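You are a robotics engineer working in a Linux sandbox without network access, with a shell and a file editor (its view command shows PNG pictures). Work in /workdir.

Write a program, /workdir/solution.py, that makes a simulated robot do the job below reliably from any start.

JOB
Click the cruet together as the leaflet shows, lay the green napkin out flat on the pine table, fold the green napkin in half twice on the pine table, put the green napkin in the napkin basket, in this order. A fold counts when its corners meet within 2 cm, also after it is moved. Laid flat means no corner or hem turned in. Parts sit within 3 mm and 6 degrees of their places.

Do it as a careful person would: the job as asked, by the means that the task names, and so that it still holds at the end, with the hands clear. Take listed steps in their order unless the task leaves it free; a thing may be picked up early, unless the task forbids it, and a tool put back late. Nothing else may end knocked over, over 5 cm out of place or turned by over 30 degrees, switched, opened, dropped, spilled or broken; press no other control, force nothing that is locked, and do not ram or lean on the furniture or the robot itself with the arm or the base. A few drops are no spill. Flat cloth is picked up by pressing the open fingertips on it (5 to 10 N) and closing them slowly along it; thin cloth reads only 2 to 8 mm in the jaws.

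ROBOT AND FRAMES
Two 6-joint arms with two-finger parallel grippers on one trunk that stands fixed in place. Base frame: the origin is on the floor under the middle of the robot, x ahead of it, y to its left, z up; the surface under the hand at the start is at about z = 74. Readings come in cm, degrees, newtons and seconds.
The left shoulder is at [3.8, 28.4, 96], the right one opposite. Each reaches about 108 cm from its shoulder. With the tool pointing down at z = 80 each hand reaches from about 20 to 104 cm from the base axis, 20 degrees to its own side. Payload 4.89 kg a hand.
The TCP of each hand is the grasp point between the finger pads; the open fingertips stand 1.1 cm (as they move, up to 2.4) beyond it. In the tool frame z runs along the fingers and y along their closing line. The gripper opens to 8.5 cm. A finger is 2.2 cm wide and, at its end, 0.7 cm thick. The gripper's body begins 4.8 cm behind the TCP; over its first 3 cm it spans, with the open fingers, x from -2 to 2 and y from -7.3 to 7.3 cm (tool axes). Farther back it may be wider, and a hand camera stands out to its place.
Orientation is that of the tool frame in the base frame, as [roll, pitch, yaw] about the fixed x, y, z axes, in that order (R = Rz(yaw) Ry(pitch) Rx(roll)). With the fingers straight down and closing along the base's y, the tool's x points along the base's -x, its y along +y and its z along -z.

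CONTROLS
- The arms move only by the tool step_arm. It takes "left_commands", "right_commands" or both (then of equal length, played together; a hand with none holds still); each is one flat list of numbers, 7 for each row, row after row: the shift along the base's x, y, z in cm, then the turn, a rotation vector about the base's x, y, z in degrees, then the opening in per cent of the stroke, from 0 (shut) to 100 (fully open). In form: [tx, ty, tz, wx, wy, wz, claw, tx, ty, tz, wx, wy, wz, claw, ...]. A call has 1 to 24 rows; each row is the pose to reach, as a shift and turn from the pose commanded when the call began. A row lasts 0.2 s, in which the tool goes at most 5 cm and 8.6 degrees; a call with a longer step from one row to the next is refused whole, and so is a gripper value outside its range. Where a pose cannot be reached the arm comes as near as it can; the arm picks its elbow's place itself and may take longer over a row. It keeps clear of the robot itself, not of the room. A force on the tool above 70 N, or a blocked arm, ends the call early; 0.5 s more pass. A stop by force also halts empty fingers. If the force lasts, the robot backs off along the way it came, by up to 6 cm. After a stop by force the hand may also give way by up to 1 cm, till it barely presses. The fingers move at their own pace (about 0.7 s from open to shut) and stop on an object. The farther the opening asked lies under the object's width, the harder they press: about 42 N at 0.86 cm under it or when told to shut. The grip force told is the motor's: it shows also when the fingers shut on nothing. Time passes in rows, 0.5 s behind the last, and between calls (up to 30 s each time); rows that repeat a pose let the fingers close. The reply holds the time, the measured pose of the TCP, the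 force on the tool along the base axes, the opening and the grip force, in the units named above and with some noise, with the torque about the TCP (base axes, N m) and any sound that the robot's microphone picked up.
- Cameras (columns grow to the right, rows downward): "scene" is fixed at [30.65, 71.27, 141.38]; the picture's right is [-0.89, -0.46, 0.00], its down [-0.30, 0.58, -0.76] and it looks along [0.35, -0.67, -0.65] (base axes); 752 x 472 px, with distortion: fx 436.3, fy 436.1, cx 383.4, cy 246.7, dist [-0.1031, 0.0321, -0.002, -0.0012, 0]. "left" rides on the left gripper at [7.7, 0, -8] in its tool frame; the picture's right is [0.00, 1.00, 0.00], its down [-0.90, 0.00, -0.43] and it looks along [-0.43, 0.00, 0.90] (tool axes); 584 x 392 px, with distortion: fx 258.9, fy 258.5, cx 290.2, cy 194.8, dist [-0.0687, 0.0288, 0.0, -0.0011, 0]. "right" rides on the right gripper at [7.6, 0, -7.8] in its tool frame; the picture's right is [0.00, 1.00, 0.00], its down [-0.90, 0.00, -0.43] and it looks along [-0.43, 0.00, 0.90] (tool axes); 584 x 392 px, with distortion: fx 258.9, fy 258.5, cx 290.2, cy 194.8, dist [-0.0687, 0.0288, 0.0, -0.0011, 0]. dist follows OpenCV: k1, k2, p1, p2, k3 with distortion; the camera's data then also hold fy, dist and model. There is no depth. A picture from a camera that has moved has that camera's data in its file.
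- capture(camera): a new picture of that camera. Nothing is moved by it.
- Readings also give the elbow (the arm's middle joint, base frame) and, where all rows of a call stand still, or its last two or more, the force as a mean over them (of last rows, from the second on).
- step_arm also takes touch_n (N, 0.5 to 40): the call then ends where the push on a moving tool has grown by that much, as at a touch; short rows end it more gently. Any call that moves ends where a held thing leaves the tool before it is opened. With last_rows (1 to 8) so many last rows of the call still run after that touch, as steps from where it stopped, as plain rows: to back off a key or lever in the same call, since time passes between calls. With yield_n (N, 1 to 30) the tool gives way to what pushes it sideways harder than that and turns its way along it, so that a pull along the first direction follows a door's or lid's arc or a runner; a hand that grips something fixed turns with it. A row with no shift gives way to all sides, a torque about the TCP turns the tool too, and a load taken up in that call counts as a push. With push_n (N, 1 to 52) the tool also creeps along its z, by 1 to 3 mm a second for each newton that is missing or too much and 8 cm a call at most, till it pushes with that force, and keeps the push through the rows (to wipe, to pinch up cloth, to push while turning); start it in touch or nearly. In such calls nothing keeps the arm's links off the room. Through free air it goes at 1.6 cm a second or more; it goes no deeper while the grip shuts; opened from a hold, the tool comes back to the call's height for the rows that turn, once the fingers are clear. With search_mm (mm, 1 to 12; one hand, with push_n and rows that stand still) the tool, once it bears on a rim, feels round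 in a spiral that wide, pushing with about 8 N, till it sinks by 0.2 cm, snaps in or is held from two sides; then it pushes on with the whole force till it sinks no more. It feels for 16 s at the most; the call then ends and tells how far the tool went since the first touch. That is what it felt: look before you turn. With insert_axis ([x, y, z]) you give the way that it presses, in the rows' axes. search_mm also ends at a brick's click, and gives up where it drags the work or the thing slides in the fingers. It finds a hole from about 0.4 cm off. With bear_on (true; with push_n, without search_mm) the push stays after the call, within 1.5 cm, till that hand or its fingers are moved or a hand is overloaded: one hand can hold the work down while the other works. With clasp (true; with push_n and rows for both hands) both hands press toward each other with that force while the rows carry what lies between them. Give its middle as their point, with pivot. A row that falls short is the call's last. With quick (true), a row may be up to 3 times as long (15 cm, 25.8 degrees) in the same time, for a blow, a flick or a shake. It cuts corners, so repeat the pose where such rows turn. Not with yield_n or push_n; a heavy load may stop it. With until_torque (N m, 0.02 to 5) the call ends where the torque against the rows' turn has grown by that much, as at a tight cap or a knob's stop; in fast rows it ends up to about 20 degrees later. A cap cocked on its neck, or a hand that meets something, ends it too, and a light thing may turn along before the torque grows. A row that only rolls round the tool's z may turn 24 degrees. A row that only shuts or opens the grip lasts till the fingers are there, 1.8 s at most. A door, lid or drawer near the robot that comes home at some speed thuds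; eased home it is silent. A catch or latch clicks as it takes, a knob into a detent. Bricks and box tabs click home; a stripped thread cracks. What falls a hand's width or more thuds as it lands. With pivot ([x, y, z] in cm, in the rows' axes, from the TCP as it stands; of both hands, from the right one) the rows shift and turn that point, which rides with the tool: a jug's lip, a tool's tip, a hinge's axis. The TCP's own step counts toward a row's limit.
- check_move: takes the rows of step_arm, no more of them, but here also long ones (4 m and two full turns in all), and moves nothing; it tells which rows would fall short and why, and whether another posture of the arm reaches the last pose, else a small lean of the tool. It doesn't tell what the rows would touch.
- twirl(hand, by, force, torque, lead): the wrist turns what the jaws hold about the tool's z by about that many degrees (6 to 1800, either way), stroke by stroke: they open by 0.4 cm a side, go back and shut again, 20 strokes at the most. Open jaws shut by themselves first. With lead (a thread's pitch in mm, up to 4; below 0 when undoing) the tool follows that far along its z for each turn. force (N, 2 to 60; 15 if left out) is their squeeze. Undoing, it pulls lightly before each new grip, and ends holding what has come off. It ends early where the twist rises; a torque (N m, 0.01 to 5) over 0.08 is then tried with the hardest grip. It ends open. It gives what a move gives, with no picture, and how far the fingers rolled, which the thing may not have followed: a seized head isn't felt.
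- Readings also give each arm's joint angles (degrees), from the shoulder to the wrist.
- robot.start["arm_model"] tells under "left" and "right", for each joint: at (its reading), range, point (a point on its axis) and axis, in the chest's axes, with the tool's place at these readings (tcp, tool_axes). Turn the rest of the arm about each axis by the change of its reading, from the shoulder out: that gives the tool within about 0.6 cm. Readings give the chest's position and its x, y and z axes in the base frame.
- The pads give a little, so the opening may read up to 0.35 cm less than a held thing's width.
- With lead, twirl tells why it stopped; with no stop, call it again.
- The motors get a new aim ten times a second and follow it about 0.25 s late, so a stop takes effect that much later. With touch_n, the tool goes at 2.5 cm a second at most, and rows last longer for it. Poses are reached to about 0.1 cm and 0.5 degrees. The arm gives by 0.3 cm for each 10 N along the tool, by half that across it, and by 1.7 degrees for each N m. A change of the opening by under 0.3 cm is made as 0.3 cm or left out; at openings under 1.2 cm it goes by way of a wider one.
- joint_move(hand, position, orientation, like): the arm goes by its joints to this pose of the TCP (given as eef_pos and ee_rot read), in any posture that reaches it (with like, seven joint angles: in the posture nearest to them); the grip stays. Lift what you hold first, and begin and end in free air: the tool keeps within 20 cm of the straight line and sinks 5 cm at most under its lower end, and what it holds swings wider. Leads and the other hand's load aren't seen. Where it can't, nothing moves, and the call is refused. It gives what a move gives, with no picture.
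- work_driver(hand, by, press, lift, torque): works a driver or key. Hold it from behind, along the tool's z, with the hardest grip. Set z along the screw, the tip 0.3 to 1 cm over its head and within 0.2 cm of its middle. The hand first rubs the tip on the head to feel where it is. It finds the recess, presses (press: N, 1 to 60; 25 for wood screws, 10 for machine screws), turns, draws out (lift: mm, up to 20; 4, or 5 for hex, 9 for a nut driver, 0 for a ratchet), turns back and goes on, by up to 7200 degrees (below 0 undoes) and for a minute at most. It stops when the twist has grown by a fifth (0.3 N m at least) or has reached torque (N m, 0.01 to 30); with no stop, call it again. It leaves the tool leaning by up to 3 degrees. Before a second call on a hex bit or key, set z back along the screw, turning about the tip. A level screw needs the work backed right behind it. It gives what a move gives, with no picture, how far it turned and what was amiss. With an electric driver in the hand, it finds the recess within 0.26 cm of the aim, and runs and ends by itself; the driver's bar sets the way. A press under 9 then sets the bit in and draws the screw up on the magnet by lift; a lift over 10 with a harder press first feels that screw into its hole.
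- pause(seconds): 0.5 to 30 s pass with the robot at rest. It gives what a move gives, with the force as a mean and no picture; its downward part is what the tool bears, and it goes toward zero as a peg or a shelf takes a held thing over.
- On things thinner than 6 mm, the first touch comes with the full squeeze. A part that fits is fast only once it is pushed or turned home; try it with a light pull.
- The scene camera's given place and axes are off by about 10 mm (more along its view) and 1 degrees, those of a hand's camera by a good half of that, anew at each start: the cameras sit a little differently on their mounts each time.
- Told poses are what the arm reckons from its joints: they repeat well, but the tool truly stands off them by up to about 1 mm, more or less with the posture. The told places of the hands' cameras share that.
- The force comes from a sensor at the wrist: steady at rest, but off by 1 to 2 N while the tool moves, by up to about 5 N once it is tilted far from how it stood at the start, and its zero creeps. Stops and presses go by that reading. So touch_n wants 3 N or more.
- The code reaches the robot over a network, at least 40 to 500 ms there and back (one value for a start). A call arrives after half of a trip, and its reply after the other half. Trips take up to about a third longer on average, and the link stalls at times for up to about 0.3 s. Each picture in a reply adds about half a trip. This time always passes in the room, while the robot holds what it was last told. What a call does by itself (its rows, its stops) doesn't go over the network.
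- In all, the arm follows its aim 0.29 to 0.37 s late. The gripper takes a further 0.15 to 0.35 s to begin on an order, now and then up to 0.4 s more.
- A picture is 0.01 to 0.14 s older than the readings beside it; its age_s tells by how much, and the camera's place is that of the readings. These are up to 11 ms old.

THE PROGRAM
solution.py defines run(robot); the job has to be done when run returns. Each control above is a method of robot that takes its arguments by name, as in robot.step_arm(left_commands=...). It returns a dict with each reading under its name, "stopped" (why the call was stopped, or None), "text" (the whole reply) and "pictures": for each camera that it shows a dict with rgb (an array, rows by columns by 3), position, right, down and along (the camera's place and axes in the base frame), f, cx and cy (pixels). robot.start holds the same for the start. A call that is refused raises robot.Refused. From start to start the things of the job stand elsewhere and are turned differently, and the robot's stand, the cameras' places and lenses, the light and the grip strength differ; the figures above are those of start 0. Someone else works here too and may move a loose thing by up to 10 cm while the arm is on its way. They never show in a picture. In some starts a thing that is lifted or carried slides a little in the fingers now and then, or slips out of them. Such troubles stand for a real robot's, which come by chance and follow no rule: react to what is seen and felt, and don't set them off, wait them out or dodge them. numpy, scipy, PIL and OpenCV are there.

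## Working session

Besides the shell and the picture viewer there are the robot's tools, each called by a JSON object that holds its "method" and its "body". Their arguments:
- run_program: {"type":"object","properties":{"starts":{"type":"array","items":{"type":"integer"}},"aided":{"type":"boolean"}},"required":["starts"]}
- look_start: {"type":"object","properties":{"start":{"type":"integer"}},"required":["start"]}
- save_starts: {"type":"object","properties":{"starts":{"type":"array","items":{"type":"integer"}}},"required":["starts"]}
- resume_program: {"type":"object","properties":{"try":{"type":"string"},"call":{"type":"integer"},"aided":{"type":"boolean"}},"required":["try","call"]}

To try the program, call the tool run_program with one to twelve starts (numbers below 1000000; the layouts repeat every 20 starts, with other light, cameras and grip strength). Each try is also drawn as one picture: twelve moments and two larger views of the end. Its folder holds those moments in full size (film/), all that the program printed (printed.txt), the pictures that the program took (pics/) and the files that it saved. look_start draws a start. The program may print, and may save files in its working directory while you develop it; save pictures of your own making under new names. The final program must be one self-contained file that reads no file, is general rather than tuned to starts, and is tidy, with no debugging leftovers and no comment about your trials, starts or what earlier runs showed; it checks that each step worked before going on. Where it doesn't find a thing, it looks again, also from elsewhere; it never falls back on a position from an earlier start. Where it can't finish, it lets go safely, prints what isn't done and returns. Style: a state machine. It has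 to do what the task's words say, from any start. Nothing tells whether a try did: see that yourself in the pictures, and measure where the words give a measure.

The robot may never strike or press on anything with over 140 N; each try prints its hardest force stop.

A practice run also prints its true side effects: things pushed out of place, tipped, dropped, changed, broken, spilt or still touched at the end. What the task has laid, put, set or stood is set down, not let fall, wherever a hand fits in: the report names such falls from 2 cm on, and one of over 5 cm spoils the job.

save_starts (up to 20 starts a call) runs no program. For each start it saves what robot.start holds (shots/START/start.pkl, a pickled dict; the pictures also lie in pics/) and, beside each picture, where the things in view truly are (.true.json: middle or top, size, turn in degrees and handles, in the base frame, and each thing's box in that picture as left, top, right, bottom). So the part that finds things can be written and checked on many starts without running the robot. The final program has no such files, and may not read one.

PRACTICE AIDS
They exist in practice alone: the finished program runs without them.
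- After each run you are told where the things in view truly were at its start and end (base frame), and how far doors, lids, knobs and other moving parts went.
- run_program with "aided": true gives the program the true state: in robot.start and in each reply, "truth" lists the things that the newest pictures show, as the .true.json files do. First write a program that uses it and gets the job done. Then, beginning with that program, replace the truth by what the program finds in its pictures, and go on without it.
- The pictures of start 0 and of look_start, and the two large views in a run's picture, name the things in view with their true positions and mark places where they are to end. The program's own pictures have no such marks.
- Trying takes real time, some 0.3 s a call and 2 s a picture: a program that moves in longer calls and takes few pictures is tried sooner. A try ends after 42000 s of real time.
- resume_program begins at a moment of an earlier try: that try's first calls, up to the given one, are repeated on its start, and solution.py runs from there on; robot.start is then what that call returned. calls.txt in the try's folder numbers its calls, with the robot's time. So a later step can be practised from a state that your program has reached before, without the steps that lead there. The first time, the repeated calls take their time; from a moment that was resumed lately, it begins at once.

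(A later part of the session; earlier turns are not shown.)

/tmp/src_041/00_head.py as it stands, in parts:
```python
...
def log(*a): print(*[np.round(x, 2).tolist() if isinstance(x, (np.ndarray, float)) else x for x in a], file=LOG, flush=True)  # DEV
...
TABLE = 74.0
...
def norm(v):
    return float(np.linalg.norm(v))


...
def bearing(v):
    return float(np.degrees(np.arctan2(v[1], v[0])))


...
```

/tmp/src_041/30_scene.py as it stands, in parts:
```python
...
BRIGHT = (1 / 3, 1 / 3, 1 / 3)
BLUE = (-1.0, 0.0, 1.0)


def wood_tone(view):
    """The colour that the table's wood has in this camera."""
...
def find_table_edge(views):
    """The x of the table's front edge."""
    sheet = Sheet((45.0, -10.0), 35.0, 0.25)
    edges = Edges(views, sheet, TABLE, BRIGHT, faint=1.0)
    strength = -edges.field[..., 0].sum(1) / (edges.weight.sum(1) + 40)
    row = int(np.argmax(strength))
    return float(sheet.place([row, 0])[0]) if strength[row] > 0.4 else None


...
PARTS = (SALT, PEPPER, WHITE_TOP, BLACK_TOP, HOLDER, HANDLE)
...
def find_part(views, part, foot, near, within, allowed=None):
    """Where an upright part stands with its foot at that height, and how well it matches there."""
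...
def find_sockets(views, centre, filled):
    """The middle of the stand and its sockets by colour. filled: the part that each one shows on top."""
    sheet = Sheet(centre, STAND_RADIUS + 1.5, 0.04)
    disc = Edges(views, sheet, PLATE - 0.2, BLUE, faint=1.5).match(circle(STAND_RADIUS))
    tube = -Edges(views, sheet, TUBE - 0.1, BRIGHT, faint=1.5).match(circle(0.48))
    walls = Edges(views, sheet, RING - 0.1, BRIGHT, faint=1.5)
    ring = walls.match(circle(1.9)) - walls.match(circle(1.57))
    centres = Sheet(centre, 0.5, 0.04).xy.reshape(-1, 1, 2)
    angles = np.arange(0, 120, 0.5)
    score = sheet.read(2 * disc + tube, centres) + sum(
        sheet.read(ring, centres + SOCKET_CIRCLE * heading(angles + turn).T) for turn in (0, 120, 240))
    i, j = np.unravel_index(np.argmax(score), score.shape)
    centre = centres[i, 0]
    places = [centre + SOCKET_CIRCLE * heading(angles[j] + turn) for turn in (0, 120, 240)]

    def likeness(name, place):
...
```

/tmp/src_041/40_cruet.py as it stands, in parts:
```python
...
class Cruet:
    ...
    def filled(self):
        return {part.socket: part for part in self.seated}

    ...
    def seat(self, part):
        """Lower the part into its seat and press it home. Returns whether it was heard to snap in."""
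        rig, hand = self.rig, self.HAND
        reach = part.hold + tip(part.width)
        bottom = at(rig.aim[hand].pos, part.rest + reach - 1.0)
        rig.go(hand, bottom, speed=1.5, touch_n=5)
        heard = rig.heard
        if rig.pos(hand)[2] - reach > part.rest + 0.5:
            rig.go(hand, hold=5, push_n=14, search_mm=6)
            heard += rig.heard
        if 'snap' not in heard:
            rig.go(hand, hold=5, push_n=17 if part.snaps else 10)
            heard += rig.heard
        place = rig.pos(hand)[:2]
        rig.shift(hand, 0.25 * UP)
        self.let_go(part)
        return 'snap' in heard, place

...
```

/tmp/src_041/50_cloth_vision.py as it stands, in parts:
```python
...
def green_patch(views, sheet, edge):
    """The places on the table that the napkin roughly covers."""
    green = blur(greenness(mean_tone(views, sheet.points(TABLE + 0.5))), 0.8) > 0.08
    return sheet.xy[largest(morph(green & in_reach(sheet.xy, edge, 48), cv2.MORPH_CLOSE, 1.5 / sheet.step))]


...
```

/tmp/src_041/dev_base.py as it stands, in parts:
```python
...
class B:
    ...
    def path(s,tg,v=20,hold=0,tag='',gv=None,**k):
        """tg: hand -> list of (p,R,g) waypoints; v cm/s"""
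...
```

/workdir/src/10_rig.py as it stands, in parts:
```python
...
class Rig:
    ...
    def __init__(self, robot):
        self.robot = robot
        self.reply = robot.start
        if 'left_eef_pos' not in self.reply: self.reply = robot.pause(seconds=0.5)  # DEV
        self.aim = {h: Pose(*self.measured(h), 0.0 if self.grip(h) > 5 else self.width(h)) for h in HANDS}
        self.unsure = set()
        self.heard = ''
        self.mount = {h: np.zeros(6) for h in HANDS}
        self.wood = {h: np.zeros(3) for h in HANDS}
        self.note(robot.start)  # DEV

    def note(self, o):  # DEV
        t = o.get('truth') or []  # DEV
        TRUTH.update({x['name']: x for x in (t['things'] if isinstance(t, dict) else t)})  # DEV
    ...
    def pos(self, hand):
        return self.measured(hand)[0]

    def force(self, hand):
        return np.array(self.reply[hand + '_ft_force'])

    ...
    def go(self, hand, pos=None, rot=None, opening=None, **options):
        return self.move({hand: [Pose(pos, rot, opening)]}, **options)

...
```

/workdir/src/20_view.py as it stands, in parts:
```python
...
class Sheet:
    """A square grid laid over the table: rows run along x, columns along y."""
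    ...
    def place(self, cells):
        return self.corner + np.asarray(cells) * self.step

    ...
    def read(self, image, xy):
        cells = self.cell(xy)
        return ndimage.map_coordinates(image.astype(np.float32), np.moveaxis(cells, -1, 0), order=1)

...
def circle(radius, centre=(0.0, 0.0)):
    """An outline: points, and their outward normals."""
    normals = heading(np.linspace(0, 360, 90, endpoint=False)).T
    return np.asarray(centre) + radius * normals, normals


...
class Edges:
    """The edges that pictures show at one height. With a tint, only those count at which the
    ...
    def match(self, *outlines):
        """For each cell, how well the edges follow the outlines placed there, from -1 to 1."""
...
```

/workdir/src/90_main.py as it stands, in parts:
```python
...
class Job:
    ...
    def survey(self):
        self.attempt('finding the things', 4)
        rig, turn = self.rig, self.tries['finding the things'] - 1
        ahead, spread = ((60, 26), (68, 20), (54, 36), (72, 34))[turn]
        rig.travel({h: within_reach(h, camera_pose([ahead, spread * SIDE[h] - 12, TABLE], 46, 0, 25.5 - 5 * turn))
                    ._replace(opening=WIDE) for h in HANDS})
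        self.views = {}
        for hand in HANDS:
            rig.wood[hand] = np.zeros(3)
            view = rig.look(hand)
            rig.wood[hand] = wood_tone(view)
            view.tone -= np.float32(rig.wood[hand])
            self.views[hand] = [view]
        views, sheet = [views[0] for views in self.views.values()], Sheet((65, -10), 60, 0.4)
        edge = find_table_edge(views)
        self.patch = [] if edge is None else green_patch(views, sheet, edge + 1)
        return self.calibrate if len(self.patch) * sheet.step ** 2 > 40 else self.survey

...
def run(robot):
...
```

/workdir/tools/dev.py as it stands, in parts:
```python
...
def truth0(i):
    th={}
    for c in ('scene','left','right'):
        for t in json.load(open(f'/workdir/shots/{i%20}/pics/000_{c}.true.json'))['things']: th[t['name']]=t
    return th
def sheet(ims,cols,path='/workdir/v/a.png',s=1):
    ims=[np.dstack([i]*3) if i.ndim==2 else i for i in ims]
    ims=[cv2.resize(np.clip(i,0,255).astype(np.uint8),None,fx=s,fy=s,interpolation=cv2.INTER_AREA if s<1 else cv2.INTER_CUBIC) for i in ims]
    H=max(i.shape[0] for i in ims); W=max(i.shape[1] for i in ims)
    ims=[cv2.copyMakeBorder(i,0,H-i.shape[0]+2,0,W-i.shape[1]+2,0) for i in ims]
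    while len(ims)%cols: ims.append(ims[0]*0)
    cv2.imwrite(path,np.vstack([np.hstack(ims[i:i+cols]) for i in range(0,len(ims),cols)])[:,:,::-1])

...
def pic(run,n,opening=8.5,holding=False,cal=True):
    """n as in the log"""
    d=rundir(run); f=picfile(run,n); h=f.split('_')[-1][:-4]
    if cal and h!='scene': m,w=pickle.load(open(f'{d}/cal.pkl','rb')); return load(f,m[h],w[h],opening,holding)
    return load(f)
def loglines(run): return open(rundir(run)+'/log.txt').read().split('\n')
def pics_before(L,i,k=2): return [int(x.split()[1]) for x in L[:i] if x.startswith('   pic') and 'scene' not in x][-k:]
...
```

View /workdir/v/a.png

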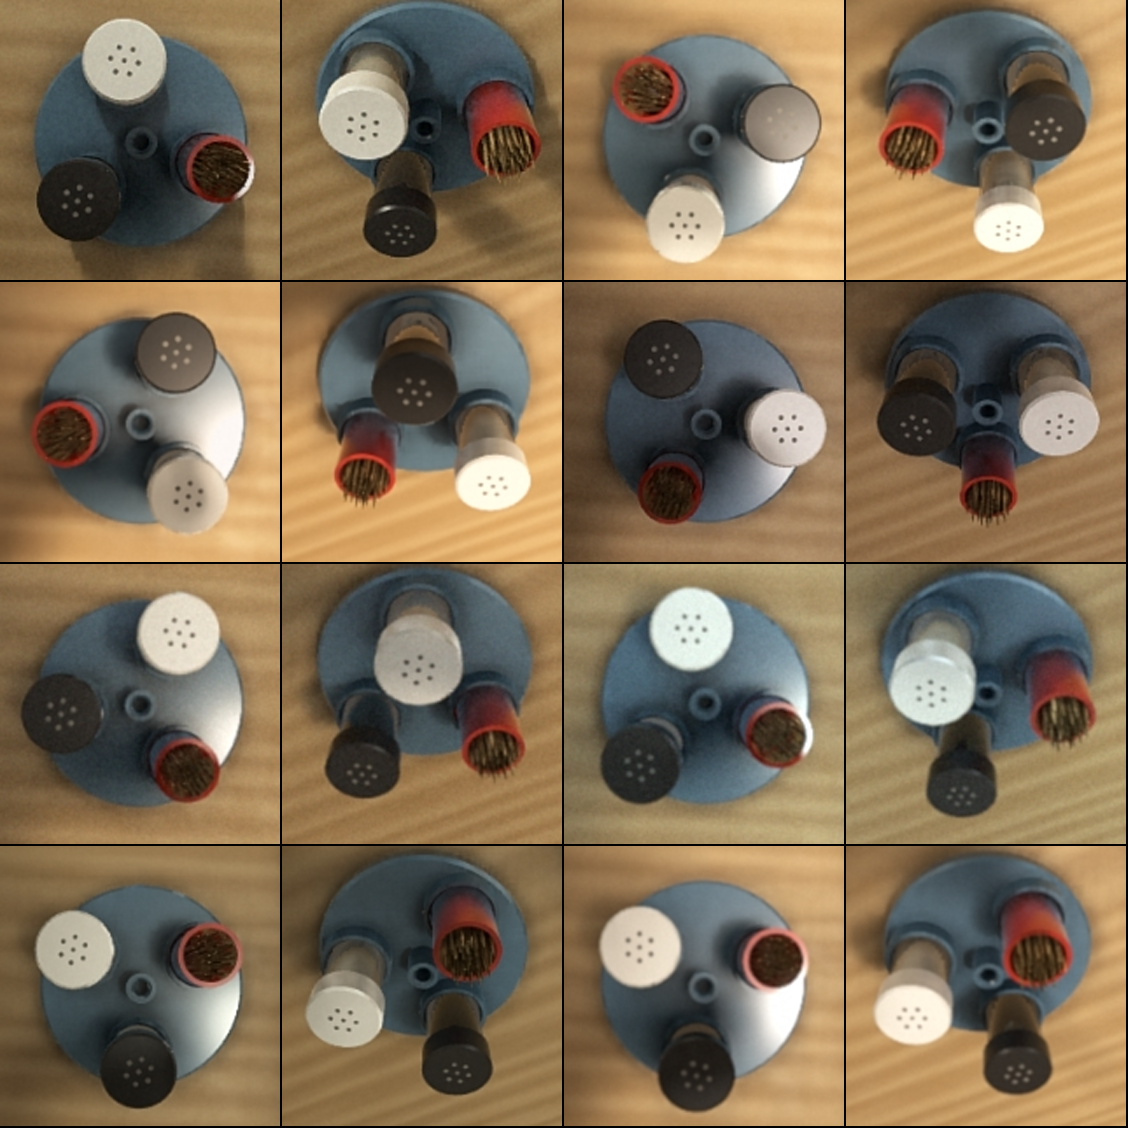

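```bash
cd /workdir && python3 - <<'EOF'
p='src/30_scene.py'; s=open(p).read()
s=s.replace("""    ring = walls.match(circle(1.9)) - walls.match(circle(1.57))
""","""    faces = [Edges(views, sheet, part.rest + part.face[1], faint=0.7).match(circle(part.face[0]))
             for name, part in filled.items() if name != 'centre']
    ring = np.max([walls.match(circle(1.9)) - walls.match(circle(1.57))] * (len(faces) < 3) + faces, axis=0)
""")
open(p,'w').write(s)
EOF
cat > tools/t_sock.py <<'EOF'
exec(open('/workdir/tools/dev.py').read())
from multiprocessing import Pool
def one(run):
    L=loglines(run); seated=[]; out=run[-2:]; first=None
    for i,l in enumerate(L):
        if l.startswith('sits'):
            part=[p for p in PARTS if p.name in l][0]
            if part not in seated: seated.append(part)
            vs=[pic(run,n) for n in pics_before(L,i)]
            c=np.array(eval(L[i-2].split('disc ')[1].split(']')[0]+']'))
            so=find_sockets(vs,c,{p.socket:p for p in seated}); pl,sc=find_part(vs,part,part.rest,so[part.socket],.8)
            out+=f" | {bearing(so['red']-so['centre']):.1f} c{so['centre'].round(2).tolist()} {norm(pl-so[part.socket]):.2f} {sc:.2f}"
    return out
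if __name__=='__main__':
    for o in Pool(4).map(one,[d.split('/')[-1] for d in sorted(glob.glob(f'runs/{sys.argv[1]}_*')) if os.path.exists(d+'/cal.pkl')]): print(o)
EOF
nproc; time python3 tools/t_sock.py 042
```

```text
2
60 | 78.0 c[65.36, -53.47] 0.04 0.81 | 78.0 c[65.32, -53.51] 0.00 0.59 | 78.5 c[65.36, -53.51] 0.09 0.82 | 79.0 c[65.4, -53.55] 0.09 0.77 | 71.5 c[64.32, -53.55] 0.04 0.63 | 72.0 c[64.32, -53.59] 0.06 0.60
61 | -136.5 c[63.06, -67.49] 0.04 0.79 | -136.5 c[63.06, -67.49] 0.04 0.67 | -136.0 c[63.06, -67.49] 0.04 0.73 | -133.5 c[62.98, -67.13] 0.04 0.73 | -133.5 c[62.98, -67.17] 0.16 0.69
62 | -77.0 c[59.51, -61.93] 0.00 0.76 | -77.0 c[59.51, -61.97] 0.00 0.63 | -78.0 c[59.55, -61.97] 0.00 0.65 | -78.0 c[59.55, -61.97] 0.04 0.74 | -84.0 c[59.31, -61.77] 0.04 0.74
64 | 122.0 c[50.85, -61.68] 0.04 0.86 | 114.5 c[50.89, -60.64] 0.00 0.74 | 115.5 c[50.65, -60.56] 0.09 0.83 | 113.5 c[50.53, -60.8] 0.08 0.75 | 113.5 c[50.49, -60.8] 0.24 0.71 | 112.5 c[50.53, -60.8] 0.00 0.73
67 | -163.0 c[50.09, -62.04] 0.00 0.78 | -162.5 c[50.05, -62.12] 0.06 0.71 | -162.5 c[50.05, -62.12] 0.00 0.72 | -160.0 c[50.01, -61.84] 0.04 0.71 | -169.5 c[49.37, -62.48] 0.09 0.77 | -169.5 c[49.29, -62.48] 0.09 0.76
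68 | -30.0 c[68.11, -66.11] 0.06 0.84 | -30.0 c[68.07, -66.19] 0.08 0.66 | -29.5 c[68.11, -66.19] 0.08 0.82 | -29.5 c[68.11, -66.19] 0.06 0.79 | -30.0 c[68.19, -66.23] 0.04 0.69
69 | 42.0 c[55.92, -69.17] 0.00 0.82 | 42.0 c[55.96, -69.17] 0.08 0.55 | 42.0 c[55.96, -69.17] 0.06 0.74 | 42.0 c[55.96, -69.21] 0.00 0.74 | 34.0 c[55.0, -68.69] 0.09 0.75
74 | 70.0 c[53.09, -52.69] 0.04 0.81 | 70.0 c[53.09, -52.69] 0.04 0.63 | 70.0 c[53.13, -52.69] 0.06 0.75 | 70.0 c[53.13, -52.69] 0.06 0.76 | 69.0 c[53.09, -52.77] 0.11 0.73
76 | 150.0 c[68.47, -64.16] 0.08 0.81 | 149.5 c[68.47, -64.16] 0.09 0.57 | 150.0 c[68.51, -64.16] 0.08 0.78 | 150.0 c[68.51, -64.16] 0.08 0.82 | 150.5 c[68.47, -64.24] 0.12 0.69 | 150.0 c[68.51, -64.24] 0.06 0.70
78 | 97.0 c[58.88, -46.97] 0.06 0.84 | 96.5 c[58.84, -47.01] 0.04 0.65 | 97.0 c[58.88, -46.97] 0.08 0.82 | 97.0 c[58.92, -47.01] 0.06 0.77 | 96.0 c[58.84, -46.17] 0.09 0.65 | 95.5 c[58.8, -46.21] 0.09 0.69
79 | 127.0 c[70.99, -56.56] 0.04 0.86 | 127.0 c[70.91, -56.56] 0.09 0.76 | 128.5 c[71.19, -56.52] 0.04 0.81 | 131.0 c[71.39, -56.24] 0.08 0.82 | 118.0 c[70.55, -55.88] 0.14 0.75
real	0m11.640s
user	0m19.368s
sys	0m3.517s
```

```bash
cd /workdir && python3 - <<'EOF'
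exec(open('/workdir/tools/dev.py').read())
ims=[]
for run,ns in (('042_start70',(3,4,12,13)),('042_start69',(3,4)),('042_start78',(3,4))):
    vs=[pic(run,n,cal=False) for n in ns]; ims+=[v.rgb for v in vs]
    for v in vs: v.tone-=np.float32(wood_tone(v))
    for k in range(0,len(vs),2):
        views=vs[k:k+2]; sh=Sheet((45.0,-10.0),35.0,0.25); e=Edges(views,sh,TABLE,BRIGHT,faint=1.0); st=-e.field[...,0].sum(1)/(e.weight.sum(1)+40); r=st.argmax()
        edge=sh.place([r,0])[0]; print(run,edge,st[r],len(green_patch(views,Sheet((65,-10),60,.4),edge+1))*.16)
sheet(ims,4,s=.6)
EOF
```

```text
042_start70 31.75 0.1861125 290.08
042_start70 57.5 0.08991958 0.0
042_start69 35.75 0.29863518 320.48
042_start78 41.5 0.33203858 260.0
```

View /workdir/v/a.png

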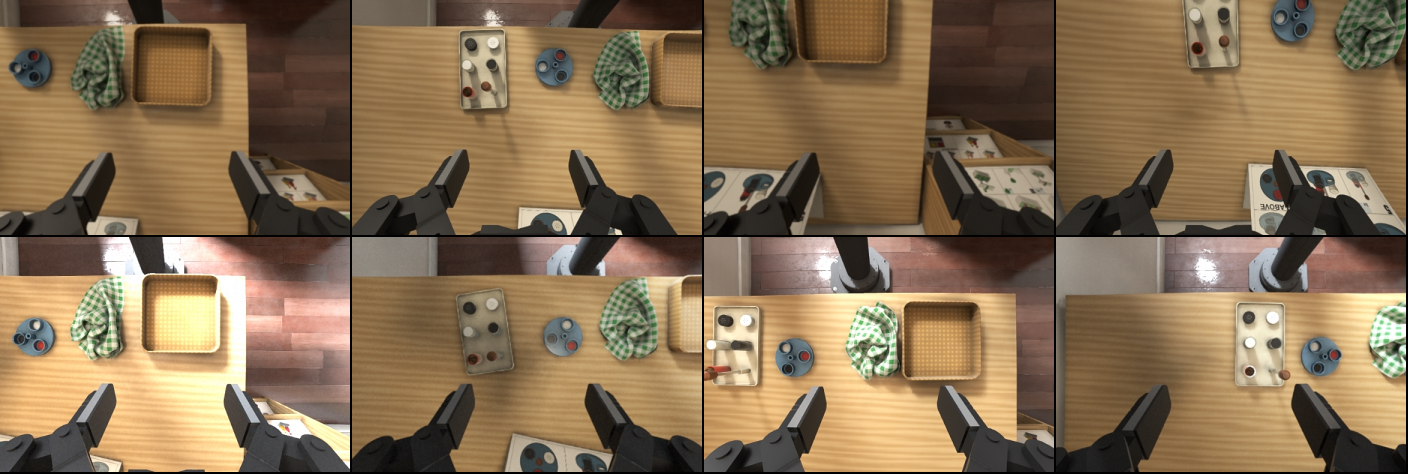

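```bash
cd /workdir && cat > tools/t_edge.py <<'EOF'
exec(open('/workdir/tools/dev.py').read())
def prof(views,tint,faint,step=.25,c=(45.,-10.),half=35.):
    sh=Sheet(c,half,step); e=Edges(views,sh,TABLE,tint,faint=faint); st=-e.field[...,0].sum(1)/(e.weight.sum(1)+10/step); r=st.argmax()
    far=np.abs(np.arange(len(st))-r)*step>2
    return sh.place([r,0])[0],st[r],st[far].max()
for d in sorted(glob.glob('runs/042_*')):
    run=d.split('/')[-1]; s=int(run.split('start')[1]); true=truth0(s)['pine table']['top'][0]-41
    cal=os.path.exists(d+'/cal.pkl'); vs=[pic(run,n,cal=cal) for n in (3,4)]
    if not cal:
        for v in vs: v.tone-=np.float32(wood_tone(v))
    o=f'{s} {true} '
    for tint,faint in ((BRIGHT,1.),((0,1,-1),.3),((1/3,1/3+1.5,1/3-1.5),.8),((-1,2,-1),.4)):
        x,a,b=prof(vs,tint,faint); o+=f'| {x-true:5.2f} {a:.2f} {b:.2f} '
    L=loglines(run); I=[i for i,l in enumerate(L) if l.startswith('NAP seen')]
    for i in I[:1]+I[-2:-1]:
        v2=[pic(run,n) for n in pics_before(L,i)]
        for tint,faint in ((BRIGHT,1.),((1/3,1/3+1.5,1/3-1.5),.8)):
            x,a,b=prof(v2,tint,faint*2,.1); o+=f'|| {x-true:5.2f} {a:.2f} '
    print(o,[l.split('lane')[1] for l in L if l.startswith('NAP')][:1])
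EOF
python3 tools/t_edge.py; for s in 60 64 69 79; do echo == $s; grep -n 'search_mm' runs/042_start$s/log.txt | cut -c1-260; done
```

```text
60 46.5 |  0.00 0.67 0.12 | -0.25 0.50 0.14 |  0.00 0.79 0.13 | -0.25 0.54 0.06 ||  0.00 0.73 ||  0.00 0.80 ||  0.00 0.58 ||  0.00 0.61  [' [46.5, -1.1]']
61 46.5 |  0.00 0.73 0.11 | -0.50 0.59 0.11 |  0.00 0.81 0.18 | -0.25 0.65 0.08  []
62 41.5 |  0.00 0.75 0.10 | -0.25 0.70 0.10 |  0.00 0.84 0.12 | -0.25 0.56 0.07  []
64 31.5 |  0.00 0.73 0.10 | -0.25 0.65 0.09 |  0.00 0.83 0.10 | -0.25 0.51 0.07 ||  0.00 0.72 ||  0.00 0.70 ||  0.00 0.69 ||  0.00 0.65  [' [31.5, -10.8]']
67 31.5 |  0.00 0.67 0.08 | -0.50 0.50 0.09 |  0.00 0.78 0.11 | -0.25 0.52 0.08 || -0.10 0.74 || -0.20 0.81 || -0.10 0.57 || -0.10 0.61  [' [31.5, -11.79]']
68 51.5 |  0.00 0.76 0.08 | -0.50 0.43 0.15 |  0.00 0.82 0.09 | -0.25 0.54 0.09  []
69 36.5 | -0.25 0.25 0.08 |  0.00 0.56 0.11 | -0.25 0.53 0.13 |  0.00 0.47 0.07  []
70 31.5 |  0.25 0.19 0.09 |  1.00 0.47 0.09 |  0.50 0.30 0.10 |  1.00 0.33 0.05  []
74 36.5 |  0.25 0.56 0.09 |  0.00 0.60 0.11 |  0.25 0.75 0.10 |  0.00 0.47 0.09  []
76 51.5 |  0.00 0.71 0.08 | -0.25 0.55 0.14 |  0.00 0.81 0.13 | -0.25 0.54 0.10 ||  0.00 0.75 ||  0.00 0.80 || 14.60 0.05 || 25.80 0.04  [' [51.5, -14.54]']
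78 41.5 |  0.00 0.52 0.10 | -0.25 0.55 0.14 |  0.00 0.74 0.11 |  0.00 0.52 0.07 || 17.10 0.06 || 17.10 0.05 ||  0.00 0.46 ||  0.00 0.56  [' [41.5, -0.85]']
79 51.5 |  0.00 0.68 0.08 | -0.25 0.55 0.09 |  0.00 0.80 0.11 | -0.25 0.52 0.08  []
== 60
96:#70 t=133.7 r [61.99, -54.49, 80.19] F[-1.6, -4.4, 6.8] w2.99 g36.6 push_n search_mm  ['the right tool went since the first touch: [-0.62, 0.17, 0.0]']
218:#160 t=291.8 r [65.42, -49.9, 79.87] F[-1.0, -5.5, 9.6] w2.99 g37.2 push_n search_mm  ['the right tool went since the first touch: [-0.65, 0.11, 0.0]']
== 64
97:#71 t=123.0 r [49.51, -64.79, 80.19] F[0.4, 0.3, 1.4] w2.99 g36.9 push_n search_mm stopped in row 6 (right hand): it sank and bears again, or is held from two ['the right tool went since the first touch: [0.19, 0.16, -1.1]']
128:#94 t=173.0 r [54.58, -60.92, 80.17] F[-5.6, -0.3, 8.3] w2.99 g37.2 push_n search_mm  ['the right tool went since the first touch: [0.11, 0.62, 0.0]']
159:#117 t=225.7 r [48.63, -63.35, 81.98] F[0.1, 0.4, 10.1] w3.49 g36.2 push_n search_mm  ['the right tool went since the first touch: [-0.08, 0.17, -0.07]']
209:#152 t=297.9 r [54.34, -61.36, 82.01] F[-3.0, 1.3, 12.9] w3.46 g36.5 push_n search_mm  ['the right tool went since the first touch: [0.1, -0.47, -0.01]']
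== 69
232:#172 t=325.9 r [58.04, -66.74, 79.93] F[0.0, -5.6, 7.7] w2.97 g31.8 push_n search_mm  ['the right tool went since the first touch: [-0.64, 0.07, 0.0]']
== 79
97:#71 t=133.0 r [69.92, -59.89, 80.11] F[-4.7, 1.0, 6.3] w2.97 g39.8 push_n search_mm  ['the right tool went since the first touch: [0.22, 0.61, 0.0]']
158:#116 t=221.8 r [70.0, -59.91, 82.02] F[-4.3, 3.9, 9.4] w3.46 g39.6 push_n search_mm  ['the right tool went since the first touch: [0.58, 0.08, -0.01]']
189:#139 t=273.4 r [74.94, -55.45, 81.92] F[0.2, -1.2, 1.1] w3.46 g39.0 push_n search_mm stopped in row 6 (right hand): it sank and bears again, or is held from two ['the right tool went since the first touch: [0.12, 0.47, -0.11]', 'heard: snap']
219:#161 t=327.7 r [69.13, -52.85, 79.97] F[-4.8, 1.2, 7.4] w3.0 g39.8 push_n search_mm  ['the right tool went since the first touch: [0.12, 0.65, 0.0]']
```

```bash
cd /workdir && sed -n 88,100p runs/042_start60/log.txt | cut -c1-200; echo; sed -n 211,221p runs/042_start60/log.txt | cut -c1-200; echo; sed -n 153,162p runs/042_start79/log.txt | cut -c1-200; echo; for s in 60 61 62 64 67 68 69 74 76 78 79; do echo -n "$s: "; grep -A1 'STATE seat_part' -A12 runs/042_start$s/log.txt | grep -E 'touch_n' | awk '{print $6}' | tr -d ']' | tr '\n' ' '; echo; done
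```

```text
#63 t=107.9 r [63.79, -38.45, 82.89] F[0.1, 0.4, -1.1] w2.99 g36.8   
#64 t=110.1 r [66.54, -54.63, 82.85] F[-0.4, 0.3, -0.4] w2.99 g36.8   
   pic 65 right
disc [65.8, -52.87] 0.76
#66 t=111.5 r [62.54, -54.57, 82.86] F[-0.2, 0.4, -0.7] w2.99 g37.2   
#67 t=112.9 r [62.53, -54.56, 81.74] F[-0.1, 0.2, -0.6] w2.99 g36.8   
#68 t=114.0 r [62.56, -54.69, 81.72] F[0.1, 0.2, -0.4] w2.99 g36.7   
#69 t=115.8 r [62.58, -54.65, 80.98] F[0.3, 0.1, -0.7] w2.99 g36.7 touch_n stopped in row 5 (right hand): the force on the tool changed by as much as  
#70 t=133.7 r [61.99, -54.49, 80.19] F[-1.6, -4.4, 6.8] w2.99 g36.6 push_n search_mm  ['the right tool went since the first touch: [-0.62, 0.17, 0.0]']
#71 t=135.7 r [61.99, -54.49, 80.19] F[-1.1, -3.5, 9.0] w2.99 g37.0 push_n  
#72 t=136.7 r [61.99, -54.49, 80.19] F[-0.1, -3.6, 4.5] w2.99 g36.8   
#73 t=138.7 r [61.99, -54.49, 80.19] F[0.3, -0.4, -0.2] w3.94 g0.1   
#74 t=139.9 r [61.99, -54.34, 83.4] F[0.0, 0.0, -0.3] w3.94 g0.0   

#154 t=268.1 r [67.51, -46.3, 82.64] F[0.5, 0.6, 0.2] w2.99 g36.2   
   pic 155 right
disc [65.52, -53.51] 0.59
#156 t=269.5 r [66.1, -50.01, 82.67] F[-0.1, 0.1, 0.1] w2.99 g36.7   
#157 t=270.9 r [66.13, -50.02, 81.52] F[-0.1, 0.6, -0.3] w2.99 g36.9   
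#158 t=272.0 r [66.13, -50.02, 81.52] F[-0.1, 0.7, 0.1] w2.99 g36.6   
#159 t=273.8 r [66.07, -49.95, 80.67] F[0.2, 0.3, -0.3] w2.99 g37.0 touch_n stopped in row 6 (right hand): the force on the tool changed by as much as  
#160 t=291.8 r [65.42, -49.9, 79.87] F[-1.0, -5.5, 9.6] w2.99 g37.2 push_n search_mm  ['the right tool went since the first touch: [-0.65, 0.11, 0.0]']
#161 t=293.7 r [65.43, -49.87, 79.87] F[-0.7, -4.7, 9.3] w2.99 g36.4 push_n  
#162 t=294.7 r [65.42, -49.85, 79.87] F[0.9, -3.6, 4.8] w2.99 g36.7   
#163 t=296.7 r [65.42, -49.85, 79.87] F[0.3, 0.0, 0.1] w3.94 g0.1   

disc [70.87, -56.64] 0.72
#112 t=199.5 r [69.36, -60.0, 83.74] F[0.3, 0.3, -0.5] w3.46 g39.9   
#113 t=200.9 r [69.35, -59.95, 83.31] F[0.2, -0.3, -0.8] w3.46 g39.6   
#114 t=202.2 r [69.36, -59.95, 83.31] F[0.2, -0.4, -0.6] w3.46 g39.4   
#115 t=203.7 r [69.39, -59.93, 82.8] F[-0.3, 0.0, -0.1] w3.46 g40.1 touch_n stopped in row 4 (right hand): the force on the tool changed by as much as  
#116 t=221.8 r [70.0, -59.91, 82.02] F[-4.3, 3.9, 9.4] w3.46 g39.6 push_n search_mm  ['the right tool went since the first touch: [0.58, 0.08, -0.01]']
#117 t=223.8 r [70.03, -59.89, 81.93] F[-5.4, 4.2, 16.5] w3.46 g39.8 push_n  ['heard: snap']
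#118 t=224.9 r [70.01, -59.93, 81.94] F[-3.4, 4.9, 11.7] w3.46 g40.4   
#119 t=226.9 r [69.98, -59.92, 81.82] F[-0.4, -0.1, 0.2] w4.36 g0.0   
#120 t=228.2 r [70.02, -60.07, 83.55] F[-0.1, 0.2, -0.3] w4.36 g0.1   

60: 80.98 80.14 82.1 82.04 80.67 87.39 
61: 80.17 80.19 81.99 82.7 80.01 
62: 80.95 80.11 82.75 82.05 80.78 
64: 81.31 81.0 82.77 82.7 79.98 87.28 
67: 81.25 80.13 81.99 82.71 80.88 87.33 
68: 81.01 80.2 82.02 82.05 79.97 
69: 80.15 80.11 82.02 82.06 80.73 
74: 80.15 80.17 82.02 82.06 79.97 
76: 80.1 80.18 82.12 82.08 80.01 87.38 
78: 80.18 80.1 82.04 82.0 80.74 87.39 
79: 80.9 80.18 82.8 82.71 80.88 
```

```bash
cd /workdir && python3 - <<'EOF'
p='src/30_scene.py'; s=open(p).read()
s=s.replace("""    sheet = Sheet((45.0, -10.0), 35.0, 0.25)
    edges = Edges(views, sheet, TABLE, BRIGHT, faint=1.0)
    strength = -edges.field[..., 0].sum(1) / (edges.weight.sum(1) + 40)
    row = int(np.argmax(strength))
    return float(sheet.place([row, 0])[0]) if strength[row] > 0.4 else None
""","""    sheet = Sheet((45.0, -10.0), 35.0, 0.125)
    edges = Edges(views, sheet, TABLE, WOODY, faint=1.0)
    strength = ndimage.gaussian_filter1d(-edges.field[..., 0].sum(1) / (edges.weight.sum(1) + 80), 1.5)
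    row = int(np.argmax(strength))
    log('edge', sheet.place([row, 0])[0], strength[row])  # DEV
    return float(sheet.place([row, 0])[0]) if strength[row] > 0.17 else None
""")
s=s.replace("BLUE = (-1.0, 0.0, 1.0)\n","BLUE = (-1.0, 0.0, 1.0)\nWOODY = (0.3, 1.5, -0.8)\n")
open(p,'w').write(s)
p='src/90_main.py'; s=open(p).read()
s=s.replace("((60, 26), (68, 20), (54, 36), (72, 34))[turn]","((60, 26), (54, 20), (66, 32), (50, 34))[turn]")
open(p,'w').write(s)
p='src/40_cruet.py'; s=open(p).read()
s=s.replace("""        rig.go(hand, bottom, speed=1.5, touch_n=5)
        heard = rig.heard
        if rig.pos(hand)[2] - reach > part.rest + 0.5:
            rig.go(hand, hold=5, push_n=14, search_mm=6)
            heard += rig.heard
""","""        heard = ''
        for options in (dict(pos=bottom, speed=1.5, touch_n=5),) * 3 + (dict(hold=5, push_n=14, search_mm=6),):
            rig.go(hand, **options)
            heard += rig.heard
            if rig.pos(hand)[2] - reach < part.rest + 0.5 or rig.force(hand)[2] > 12:
                break
""")
open(p,'w').write(s)
EOF
V=1 python3 - <<'EOF' | tr '\n' ';'
exec(open('/workdir/tools/dev.py').read())
for d in sorted(glob.glob('runs/042_*')):
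    run=d.split('/')[-1]; s=int(run.split('start')[1]); true=truth0(s)['pine table']['top'][0]-41
    cal=os.path.exists(d+'/cal.pkl'); print(true)
    for c in {cal,False}:
        vs=[pic(run,n,cal=c) for n in (3,4)]
        if not c:
            for v in vs: v.tone-=np.float32(wood_tone(v))
        find_table_edge(vs)
EOF
echo; cat > tools/nl.sh <<'EOF'
sed -n '/STATE begin_napkin/,$p' runs/$1*/log.txt | grep -v '^box' | grep -v '^   pic' | grep -v '^#' | grep -v '^STAGE1' | grep -v '^LAY ' | grep -v 'STATE check_flat' | sed 's/ lane .*//; s/ d \[\(.*\), \(.*\), \(.*\), \(.*\), \(.*\), \(.*\)\]/ d \1..\6/; s/, / /g' | cut -c1-170
EOF
bash tools/nl.sh 042_start76
```

```text
46.5;edge 46.5 0.43733972;edge 46.5 0.68447125;46.5;edge 46.5 0.6591815;edge 46.5 0.7157707;41.5;edge 41.75 0.70881426;edge 41.5 0.7597334;31.5;edge 32.0 0.64644134;edge 31.5 0.7456631;31.5;edge 31.38 0.6590305;edge 31.5 0.69006646;51.5;edge 51.25 0.660042;edge 51.5 0.7317678;36.5;edge 35.88 0.36748013;edge 36.38 0.3543181;31.5;edge 31.88 0.22923625;36.5;edge 37.12 0.6093239;edge 36.62 0.6630304;51.5;edge 51.38 0.49199456;edge 51.5 0.7226268;41.5;edge 41.5 0.3819237;edge 41.62 0.60224384;51.5;edge 51.75 0.4716;edge 51.5 0.69670135;
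STATE begin_napkin 294.1 194
NAP seen [[25.7 15.7 1.0] [21.8 4.7 0.1] [20.3 4.9 3.2] [0.5 18.4 0.1]] top 5.2 open 0.38 d 3.4..25.4
FLAT? 0.35 [23.48 13.91] sides [10.51 20.59 10.88 23.12] off [12.48 10.5 8.59 7.64]
STATE lay_out 300.8 200
GRIPS 27.26 0.86 0.0 [[2.3 14.9 11] [13.2 5.1 74]]
PINCH {'left': 0.2 'right': 0.2} [34.7 34.5] 
STRETCH 12.96 3.7
NAP held [[30.4 10.1 0.1] [25.4 -7.7 0.1] [9.6 -3.8 0.1] [2.6 4.9 0.0]] top 4.3 open 0.59 d 11.2..28.3
NAP seen [[29.4 10.0 0.1] [25.4 -7.9 0.1] [9.1 -4.4 0.1] [3.8 2.2 0.3]] top 4.6 open 0.62 d 8.5..26.8
FLAT? 0.57 [27.71 18.74] sides [15.19 26.34 20.0 28.6] off [4.81 3.47 5.56 9.04]
STATE lay_out 355.4 225
GRIPS 38.07 1.0 0.81 [[4.4 4.3 114] [25.8 8.7 90]]
PINCH {'left': 0.2 'right': 0.2} [34.5 35.1] 
STRETCH 18.46 1.6
NAP held [[36.0 -11.0 0.1] [8.0 -11.0 1.3] [12.6 17.8 0.1] [33.1 9.3 0.2]] top 2.9 open 0.85 d 20.5..37.1
NAP seen [[40.3 -8.8 0.1] [11.4 -10.7 1.2] [9.5 18.1 0.1] [31.8 16.4 0.1]] top 1.5 open 0.97 d 22.4..40.9
FLAT? 0.93 [29.1 28.92] sides [28.49 28.57 29.13 24.03] off [0.6 0.4 3.91 1.18]
STATE lay_out 407.2 247
GRIPS 44.38 1.0 1.0 [[14.7 -9.2 91] [36.5 -7.8 92]]
PINCH {'left': 0.2 'right': 0.2} [34.4 34.6] 
STRETCH 18.52 2.4
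NAP held [[1.4 -10.9 0.6] [3.3 10.9 0.1] [30.7 14.7 0.1] [29.0 -12.3 0.1]] top 3.0 open 0.87 d 21.9..38.9
NAP seen [[1.6 -14.9 0.1] [2.5 14.6 0.2] [30.8 13.9 0.1] [28.9 -12.9 0.1]] top 1.8 open 0.97 d 26.9..41.0
FLAT? 0.93 [28.89 29.18] sides [29.22 28.99 25.89 27.81] off [0.47 2.66 0.87 0.6]
LYING [1.0 0.12 0.99 0.98] 74.0
NAP seen [[1.6 -14.8 0.1] [2.5 14.6 0.2] [30.8 13.9 0.1] [28.9 -12.9 0.1]] top 1.8 open 0.97 d 26.9..40.9
FLAT? 0.93 [28.88 29.16] sides [29.06 28.99 25.92 27.76] off [0.59 2.67 0.88 0.56]
LYING [0.98 0.15 0.99 0.98] 74.0
NAP seen [[16.7 -6.5 0.1] [10.7 8.4 0.2] [27.6 0.6 0.1] [32.9 -21.9 0.1]] top 3.5 open 0.56 d 13.0..37.6
FLAT? 0.54 [24.53 20.91] sides [13.6 29.63 24.4 20.95] off [12.57 1.5 8.63 3.65]
STATE lay_out 489.7 289
GRIPS 33.65 0.49 1.0 [[13.9 6.6 80] [27.6 2.4 67]]
PINCH {'left': 0.0 'right': 0.2} [28.1 34.5] 
PINCH {'left': 0.56} [5.7] REGRIP
STRETCH 13.04 4.0
NAP held [[8.2 8.8 0.2] [36.7 6.4 0.8] [30.3 -1.6 0.1] [8.4 -9.7 0.1]] top 3.7 open 0.7 d 10.3..32.6
NAP seen [[11.1 8.9 0.2] [37.8 4.3 0.1] [35.0 -8.9 0.1] [7.9 -9.3 0.1]] top 1.8 open 0.76 d 13.5..32.8
FLAT? 0.74 [29.11 22.96] sides [23.18 28.25 19.6 27.87] off [2.65 4.56 4.76 3.01]
STATE lay_out 562.8 320
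GRIPS 39.89 0.97 0.84 [[11.2 -13.6 86] [32.6 -14.9 86]]
NAP seen [[11.1 8.9 0.2] [37.8 4.3 0.1] [35.0 -8.9 0.1] [7.9 -9.3 0.1]] top 1.8 open 0.76 d 13.5..32.8
FLAT? 0.73 [29.07 22.94] sides [23.3 28.25 19.58 27.66] off [2.66 4.55 4.79 2.94]
STATE lay_out 570.5 324
GRIPS 41.37 0.99 0.83 [[11.3 -13.6 86] [32.6 -14.9 86]]
NAP seen [[11.1 8.9 0.2] [37.8 4.3 0.1] [35.0 -8.9 0.1] [7.9 -9.3 0.1]] top 1.8 open 0.76 d 13.5..32.8
FLAT? 0.73 [29.05 22.96] sides [23.25 28.24 19.39 27.86] off [2.68 4.54 4.98 2.94]
STATE lay_out 577.9 328
GRIPS 39.97 0.97 0.84 [[11.2 -13.5 87] [32.6 -14.9 87]]
NAP seen [[11.1 8.9 0.2] [37.8 4.3 0.1] [35.0 -8.9 0.1] [7.9 -9.3 0.1]] top 1.8 open 0.76 d 13.5..32.8
FLAT? 0.73 [29.11 22.87] sides [23.14 28.25 19.39 28.01] off [2.64 4.52 4.99 3.08]
STATE lay_out 585.2 332
GRIPS 41.36 0.95 0.78 [[11.2 -13.6 87] [32.6 -14.9 87]]
NAP seen [[11.1 8.9 0.2] [37.8 4.3 0.1] [35.0 -8.9 0.1] [7.9 -9.3 0.1]] top 1.8 open 0.76 d 13.5..32.8
FLAT? 0.73 [29.09 22.95] sides [23.12 28.23 19.21 28.24] off [2.77 4.52 5.15 2.97]
STATE lay_out 592.6 336
GRIPS 40.48 0.99 0.86 [[11.3 -13.6 85] [32.8 -14.9 86]]
NAP seen [[11.1 8.9 0.2] [37.8 4.3 0.1] [35.0 -8.9 0.1] [7.9 -9.3 0.1]] top 1.8 open 0.76 d 13.5..32.8
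FLAT? 0.73 [29.1 22.93] sides [23.18 28.25 19.59 27.86] off [2.67 4.54 4.79 3.01]
STATE lay_out 599.9 340
GRIPS 40.1 0.97 0.84 [[11.3 -13.5 85] [32.6 -14.9 87]]
NAP seen [[11.1 8.9 0.2] [37.8 4.3 0.1] [35.0 -8.9 0.1] [7.9 -9.3 0.1]] top 1.8 open 0.76 d 13.5..32.8
FLAT? 0.73 [29.11 22.94] sides [23.18 28.41 19.2 28.05] off [2.74 4.62 5.06 2.96]
STATE lay_out 607.2 344
GRIPS 41.35 0.97 0.83 [[11.2 -13.6 86] [32.7 -14.9 86]]
NAP seen [[11.1 8.9 0.2] [37.8 4.3 0.1] [35.0 -8.9 0.1] [7.9 -9.3 0.1]] top 1.8 open 0.76 d 13.5..32.8
FLAT? 0.73 [29.08 22.94] sides [23.19 28.25 19.76 27.66] off [2.66 4.52 4.67 3.01]
STATE lay_out 614.6 348
GRIPS 41.29 0.98 0.87 [[11.2 -13.6 86] [32.6 -14.9 86]]
NAP seen [[11.1 8.9 0.2] [37.8 4.3 0.1] [35.0 -8.9 0.1] [7.9 -9.3 0.1]] top 1.8 open 0.76 d 13.5..32.8
FLAT? 0.74 [29.1 22.94] sides [23.38 28.27 19.43 27.89] off [2.59 4.56 4.89 2.92]
STATE lay_out 621.9 352
GRIPS 41.37 0.97 0.88 [[11.2 -13.5 85] [32.8 -14.9 86]]
NAP seen [[11.1 8.9 0.2] [37.8 4.3 0.1] [35.0 -8.9 0.1] [7.9 -9.3 0.1]] top 1.8 open 0.76 d 13.5..32.8
FLAT? 0.73 [29.06 22.95] sides [23.2 28.25 19.6 27.86] off [2.66 4.52 4.8 2.99]
STATE lay_out 629.1 356
GRIPS 41.58 0.99 0.84 [[11.2 -13.6 86] [32.6 -14.9 87]]
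NAP seen [[11.1 8.9 0.2] [37.8 4.3 0.1] [35.0 -8.9 0.1] [7.9 -9.3 0.1]] top 1.8 open 0.76 d 13.5..32.8
FLAT? 0.73 [29.09 22.91] sides [23.35 28.05 19.59 27.89] off [2.58 4.48 4.85 2.94]
STATE lay_out 636.7 360
GRIPS 39.35 0.97 0.82 [[11.2 -13.6 86] [32.8 -14.9 86]]
NAP seen [[11.1 8.9 0.2] [37.8 4.3 0.1] [35.0 -8.9 0.1] [7.9 -9.3 0.1]] top 1.8 open 0.76 d 13.5..32.8
FLAT? 0.73 [29.06 22.91] sides [23.1 28.19 19.61 27.86] off [2.76 4.48 4.83 3.0]
STATE lay_out 643.9 364
GRIPS 42.35 0.98 0.86 [[11.2 -13.6 86] [32.8 -14.9 87]]
Traceback (most recent call last):
  File "solution.py" line 1790 in run
    state = state()
  File "solution.py" line 1722 in lay_out
    napkin.see()
    ~~~~~~~~~~^^
  File "solution.py" line 1304 in see
    raise Trouble('the napkin is not to be found')
<run_path>.Trouble: the napkin is not to be found
```

```bash
cd /workdir && L=runs/042_start76/log.txt; n=$(grep -n 'STATE lay_out 562.8' $L | cut -d: -f1); sed -n "$n,+5p" $L | cut -c1-260; echo ...; n=$(grep -n 'STATE lay_out 643.9' $L | cut -d: -f1); sed -n "$n,+14p" $L | cut -c1-260; echo; n=$(grep -n 'LYING \[1.0, 0.12' $L | cut -d: -f1); sed -n "$n,+26p" $L | grep -v '^box'| cut -c1-230
```

```text
STATE lay_out 562.8 320
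GRIPS 39.89 0.97 0.84 [[11.2, -13.6, 86], [32.6, -14.9, 86]]
LAY 0 E (3.3, 4.6) 1
#321 t=567.2 l [57.57, -24.32, 90.41] F[-0.4, 0.1, -1.0] w4.59 g0.0 r [88.93, -28.89, 90.4] F[-0.4, 0.0, -0.3] w4.65 g0.1  stopped in row 12 (left hand): the arm was blocked (arm near the other arm) 
#322 t=570.5 l [71.24, -1.77, 108.31] F[-1.2, 0.2, -0.9] w8.51 g0.1 r [71.17, -25.79, 108.25] F[0.6, 0.1, 0.2] w8.51 g0.0   
   pic 323 left
...
STATE lay_out 643.9 364
GRIPS 42.35 0.98 0.86 [[11.2, -13.6, 86], [32.8, -14.9, 87]]
LAY 0 E (3.3, 4.6) 1
#365 t=648.3 l [56.22, -26.35, 88.81] F[-0.2, 0.0, -1.4] w4.65 g0.1 r [90.48, -29.13, 89.02] F[-0.2, -0.1, 0.4] w4.65 g0.1  fell short 
#366 t=649.2 l [56.21, -26.3, 89.42] F[-1.2, -0.3, -1.0] w4.59 g0.0 r [90.45, -29.1, 92.0] F[0.3, 0.2, 0.3] w4.65 g0.1  fell short 
   pic 367 left
   pic 368 right
#369 t=651.1 l [56.2, -26.3, 90.28] F[-0.7, 0.2, -1.0] w8.51 g0.0 r [90.46, -29.1, 92.0] F[0.4, -0.2, 0.6] w8.51 g0.0  fell short 
   pic 370 left
   pic 371 right
#372 t=652.6 l [56.2, -26.31, 90.28] F[-0.5, 0.2, -1.1] w8.51 g0.1 r [90.46, -29.1, 92.0] F[0.2, 0.0, 0.7] w8.51 g0.1  fell short 
   pic 373 left
   pic 374 right
Traceback (most recent call last):
  File "solution.py", line 1790, in run

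LYING [1.0, 0.12, 0.99, 0.98] 74.0
#270 t=456.0 l [82.46, 0.11, 88.45] F[0.1, 1.0, -0.5] w0.0 g28.4 r [61.22, -21.37, 88.39] F[-0.4, 0.4, 0.7] w0.0 g26.5   
#271 t=457.7 l [77.57, -4.82, 81.41] F[-0.5, 0.8, -0.9] w0.0 g28.1 r [66.11, -16.38, 81.37] F[-0.3, -0.2, 0.0] w0.0 g26.8   
#272 t=459.6 l [77.53, -4.88, 77.26] F[-0.6, 0.7, -0.1] w0.0 g28.2 r [66.12, -16.4, 77.35] F[0.0, 0.0, 0.3] w0.0 g27.0   
#273 t=461.5 r [66.19, -16.39, 76.51] F[-2.2, -0.7, 8.3] w0.0 g27.1 push_n  
#274 t=462.4 l [77.53, -4.86, 76.89] F[-0.5, 0.7, -0.6] w0.0 g28.1 touch_n  
#275 t=466.7 l [83.81, 1.56, 76.85] F[-0.5, -0.2, -1.7] w0.0 g28.5 touch_n  
#276 t=468.4 l [83.81, 1.52, 84.79] F[-0.6, 0.4, -0.7] w0.0 g28.5 r [66.09, -16.45, 84.36] F[-0.6, 0.1, -0.1] w0.0 g27.2   
#277 t=470.9 l [71.17, -1.89, 108.26] F[-0.7, 0.5, -0.7] w8.51 g0.0 r [71.2, -25.87, 108.28] F[-0.6, 0.3, 0.7] w8.51 g0.2   
   pic 278 left
   pic 279 right
NAP seen [[1.6, -14.8, 0.1], [2.5, 14.6, 0.2], [30.8, 13.9, 0.1], [28.9, -12.9, 0.1]] top 1.8 open 0.97 d [26.9, 27.4, 28.3, 29.4, 38.1, 40.9] lane [51.5, -13.9]
STATE check_flat 470.9 279
FLAT? 0.93 [28.88, 29.16] sides [29.06, 28.99, 25.92, 27.76] off [0.59, 2.67, 0.88, 0.56]
LYING [0.98, 0.15, 0.99, 0.98] 74.0
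#280 t=474.8 r [82.73, -28.43, 88.41] F[0.3, -0.5, 0.9] w0.0 g28.4 l [61.14, -7.25, 88.36] F[-0.1, 0.5, -0.9] w0.0 g24.5   
#281 t=476.5 r [77.66, -23.53, 81.41] F[-0.3, 0.5, 0.3] w0.0 g27.9 l [66.1, -12.2, 81.4] F[-0.2, 1.2, -0.8] w0.0 g25.0   
#282 t=478.4 r [77.7, -23.54, 77.31] F[0.0, 0.3, 1.1] w0.0 g28.1 l [66.13, -12.21, 77.28] F[-0.6, 0.4, -0.7] w0.0 g25.0   
#283 t=480.3 l [66.18, -12.23, 76.47] F[-0.7, 0.6, 8.7] w0.0 g24.5 push_n  
#284 t=481.2 r [77.67, -23.55, 76.92] F[-0.8, 0.2, 0.6] w0.0 g28.3 touch_n  
#285 t=485.5 r [83.91, -29.67, 76.78] F[-4.9, 5.0, 0.5] w0.0 g28.1 touch_n  
#286 t=487.2 l [66.35, -12.3, 84.2] F[1.4, -1.4, -1.3] w0.0 g25.1 r [83.94, -29.65, 84.77] F[-1.8, 1.5, -0.4] w0.0 g27.5   
#287 t=489.7 l [71.12, -1.91, 108.21] F[-1.1, 1.2, -0.5] w8.51 g0.0 r [71.24, -25.9, 108.26] F[0.5, 0.2, 0.4] w8.51 g0.0   
   pic 288 left
   pic 289 right
```

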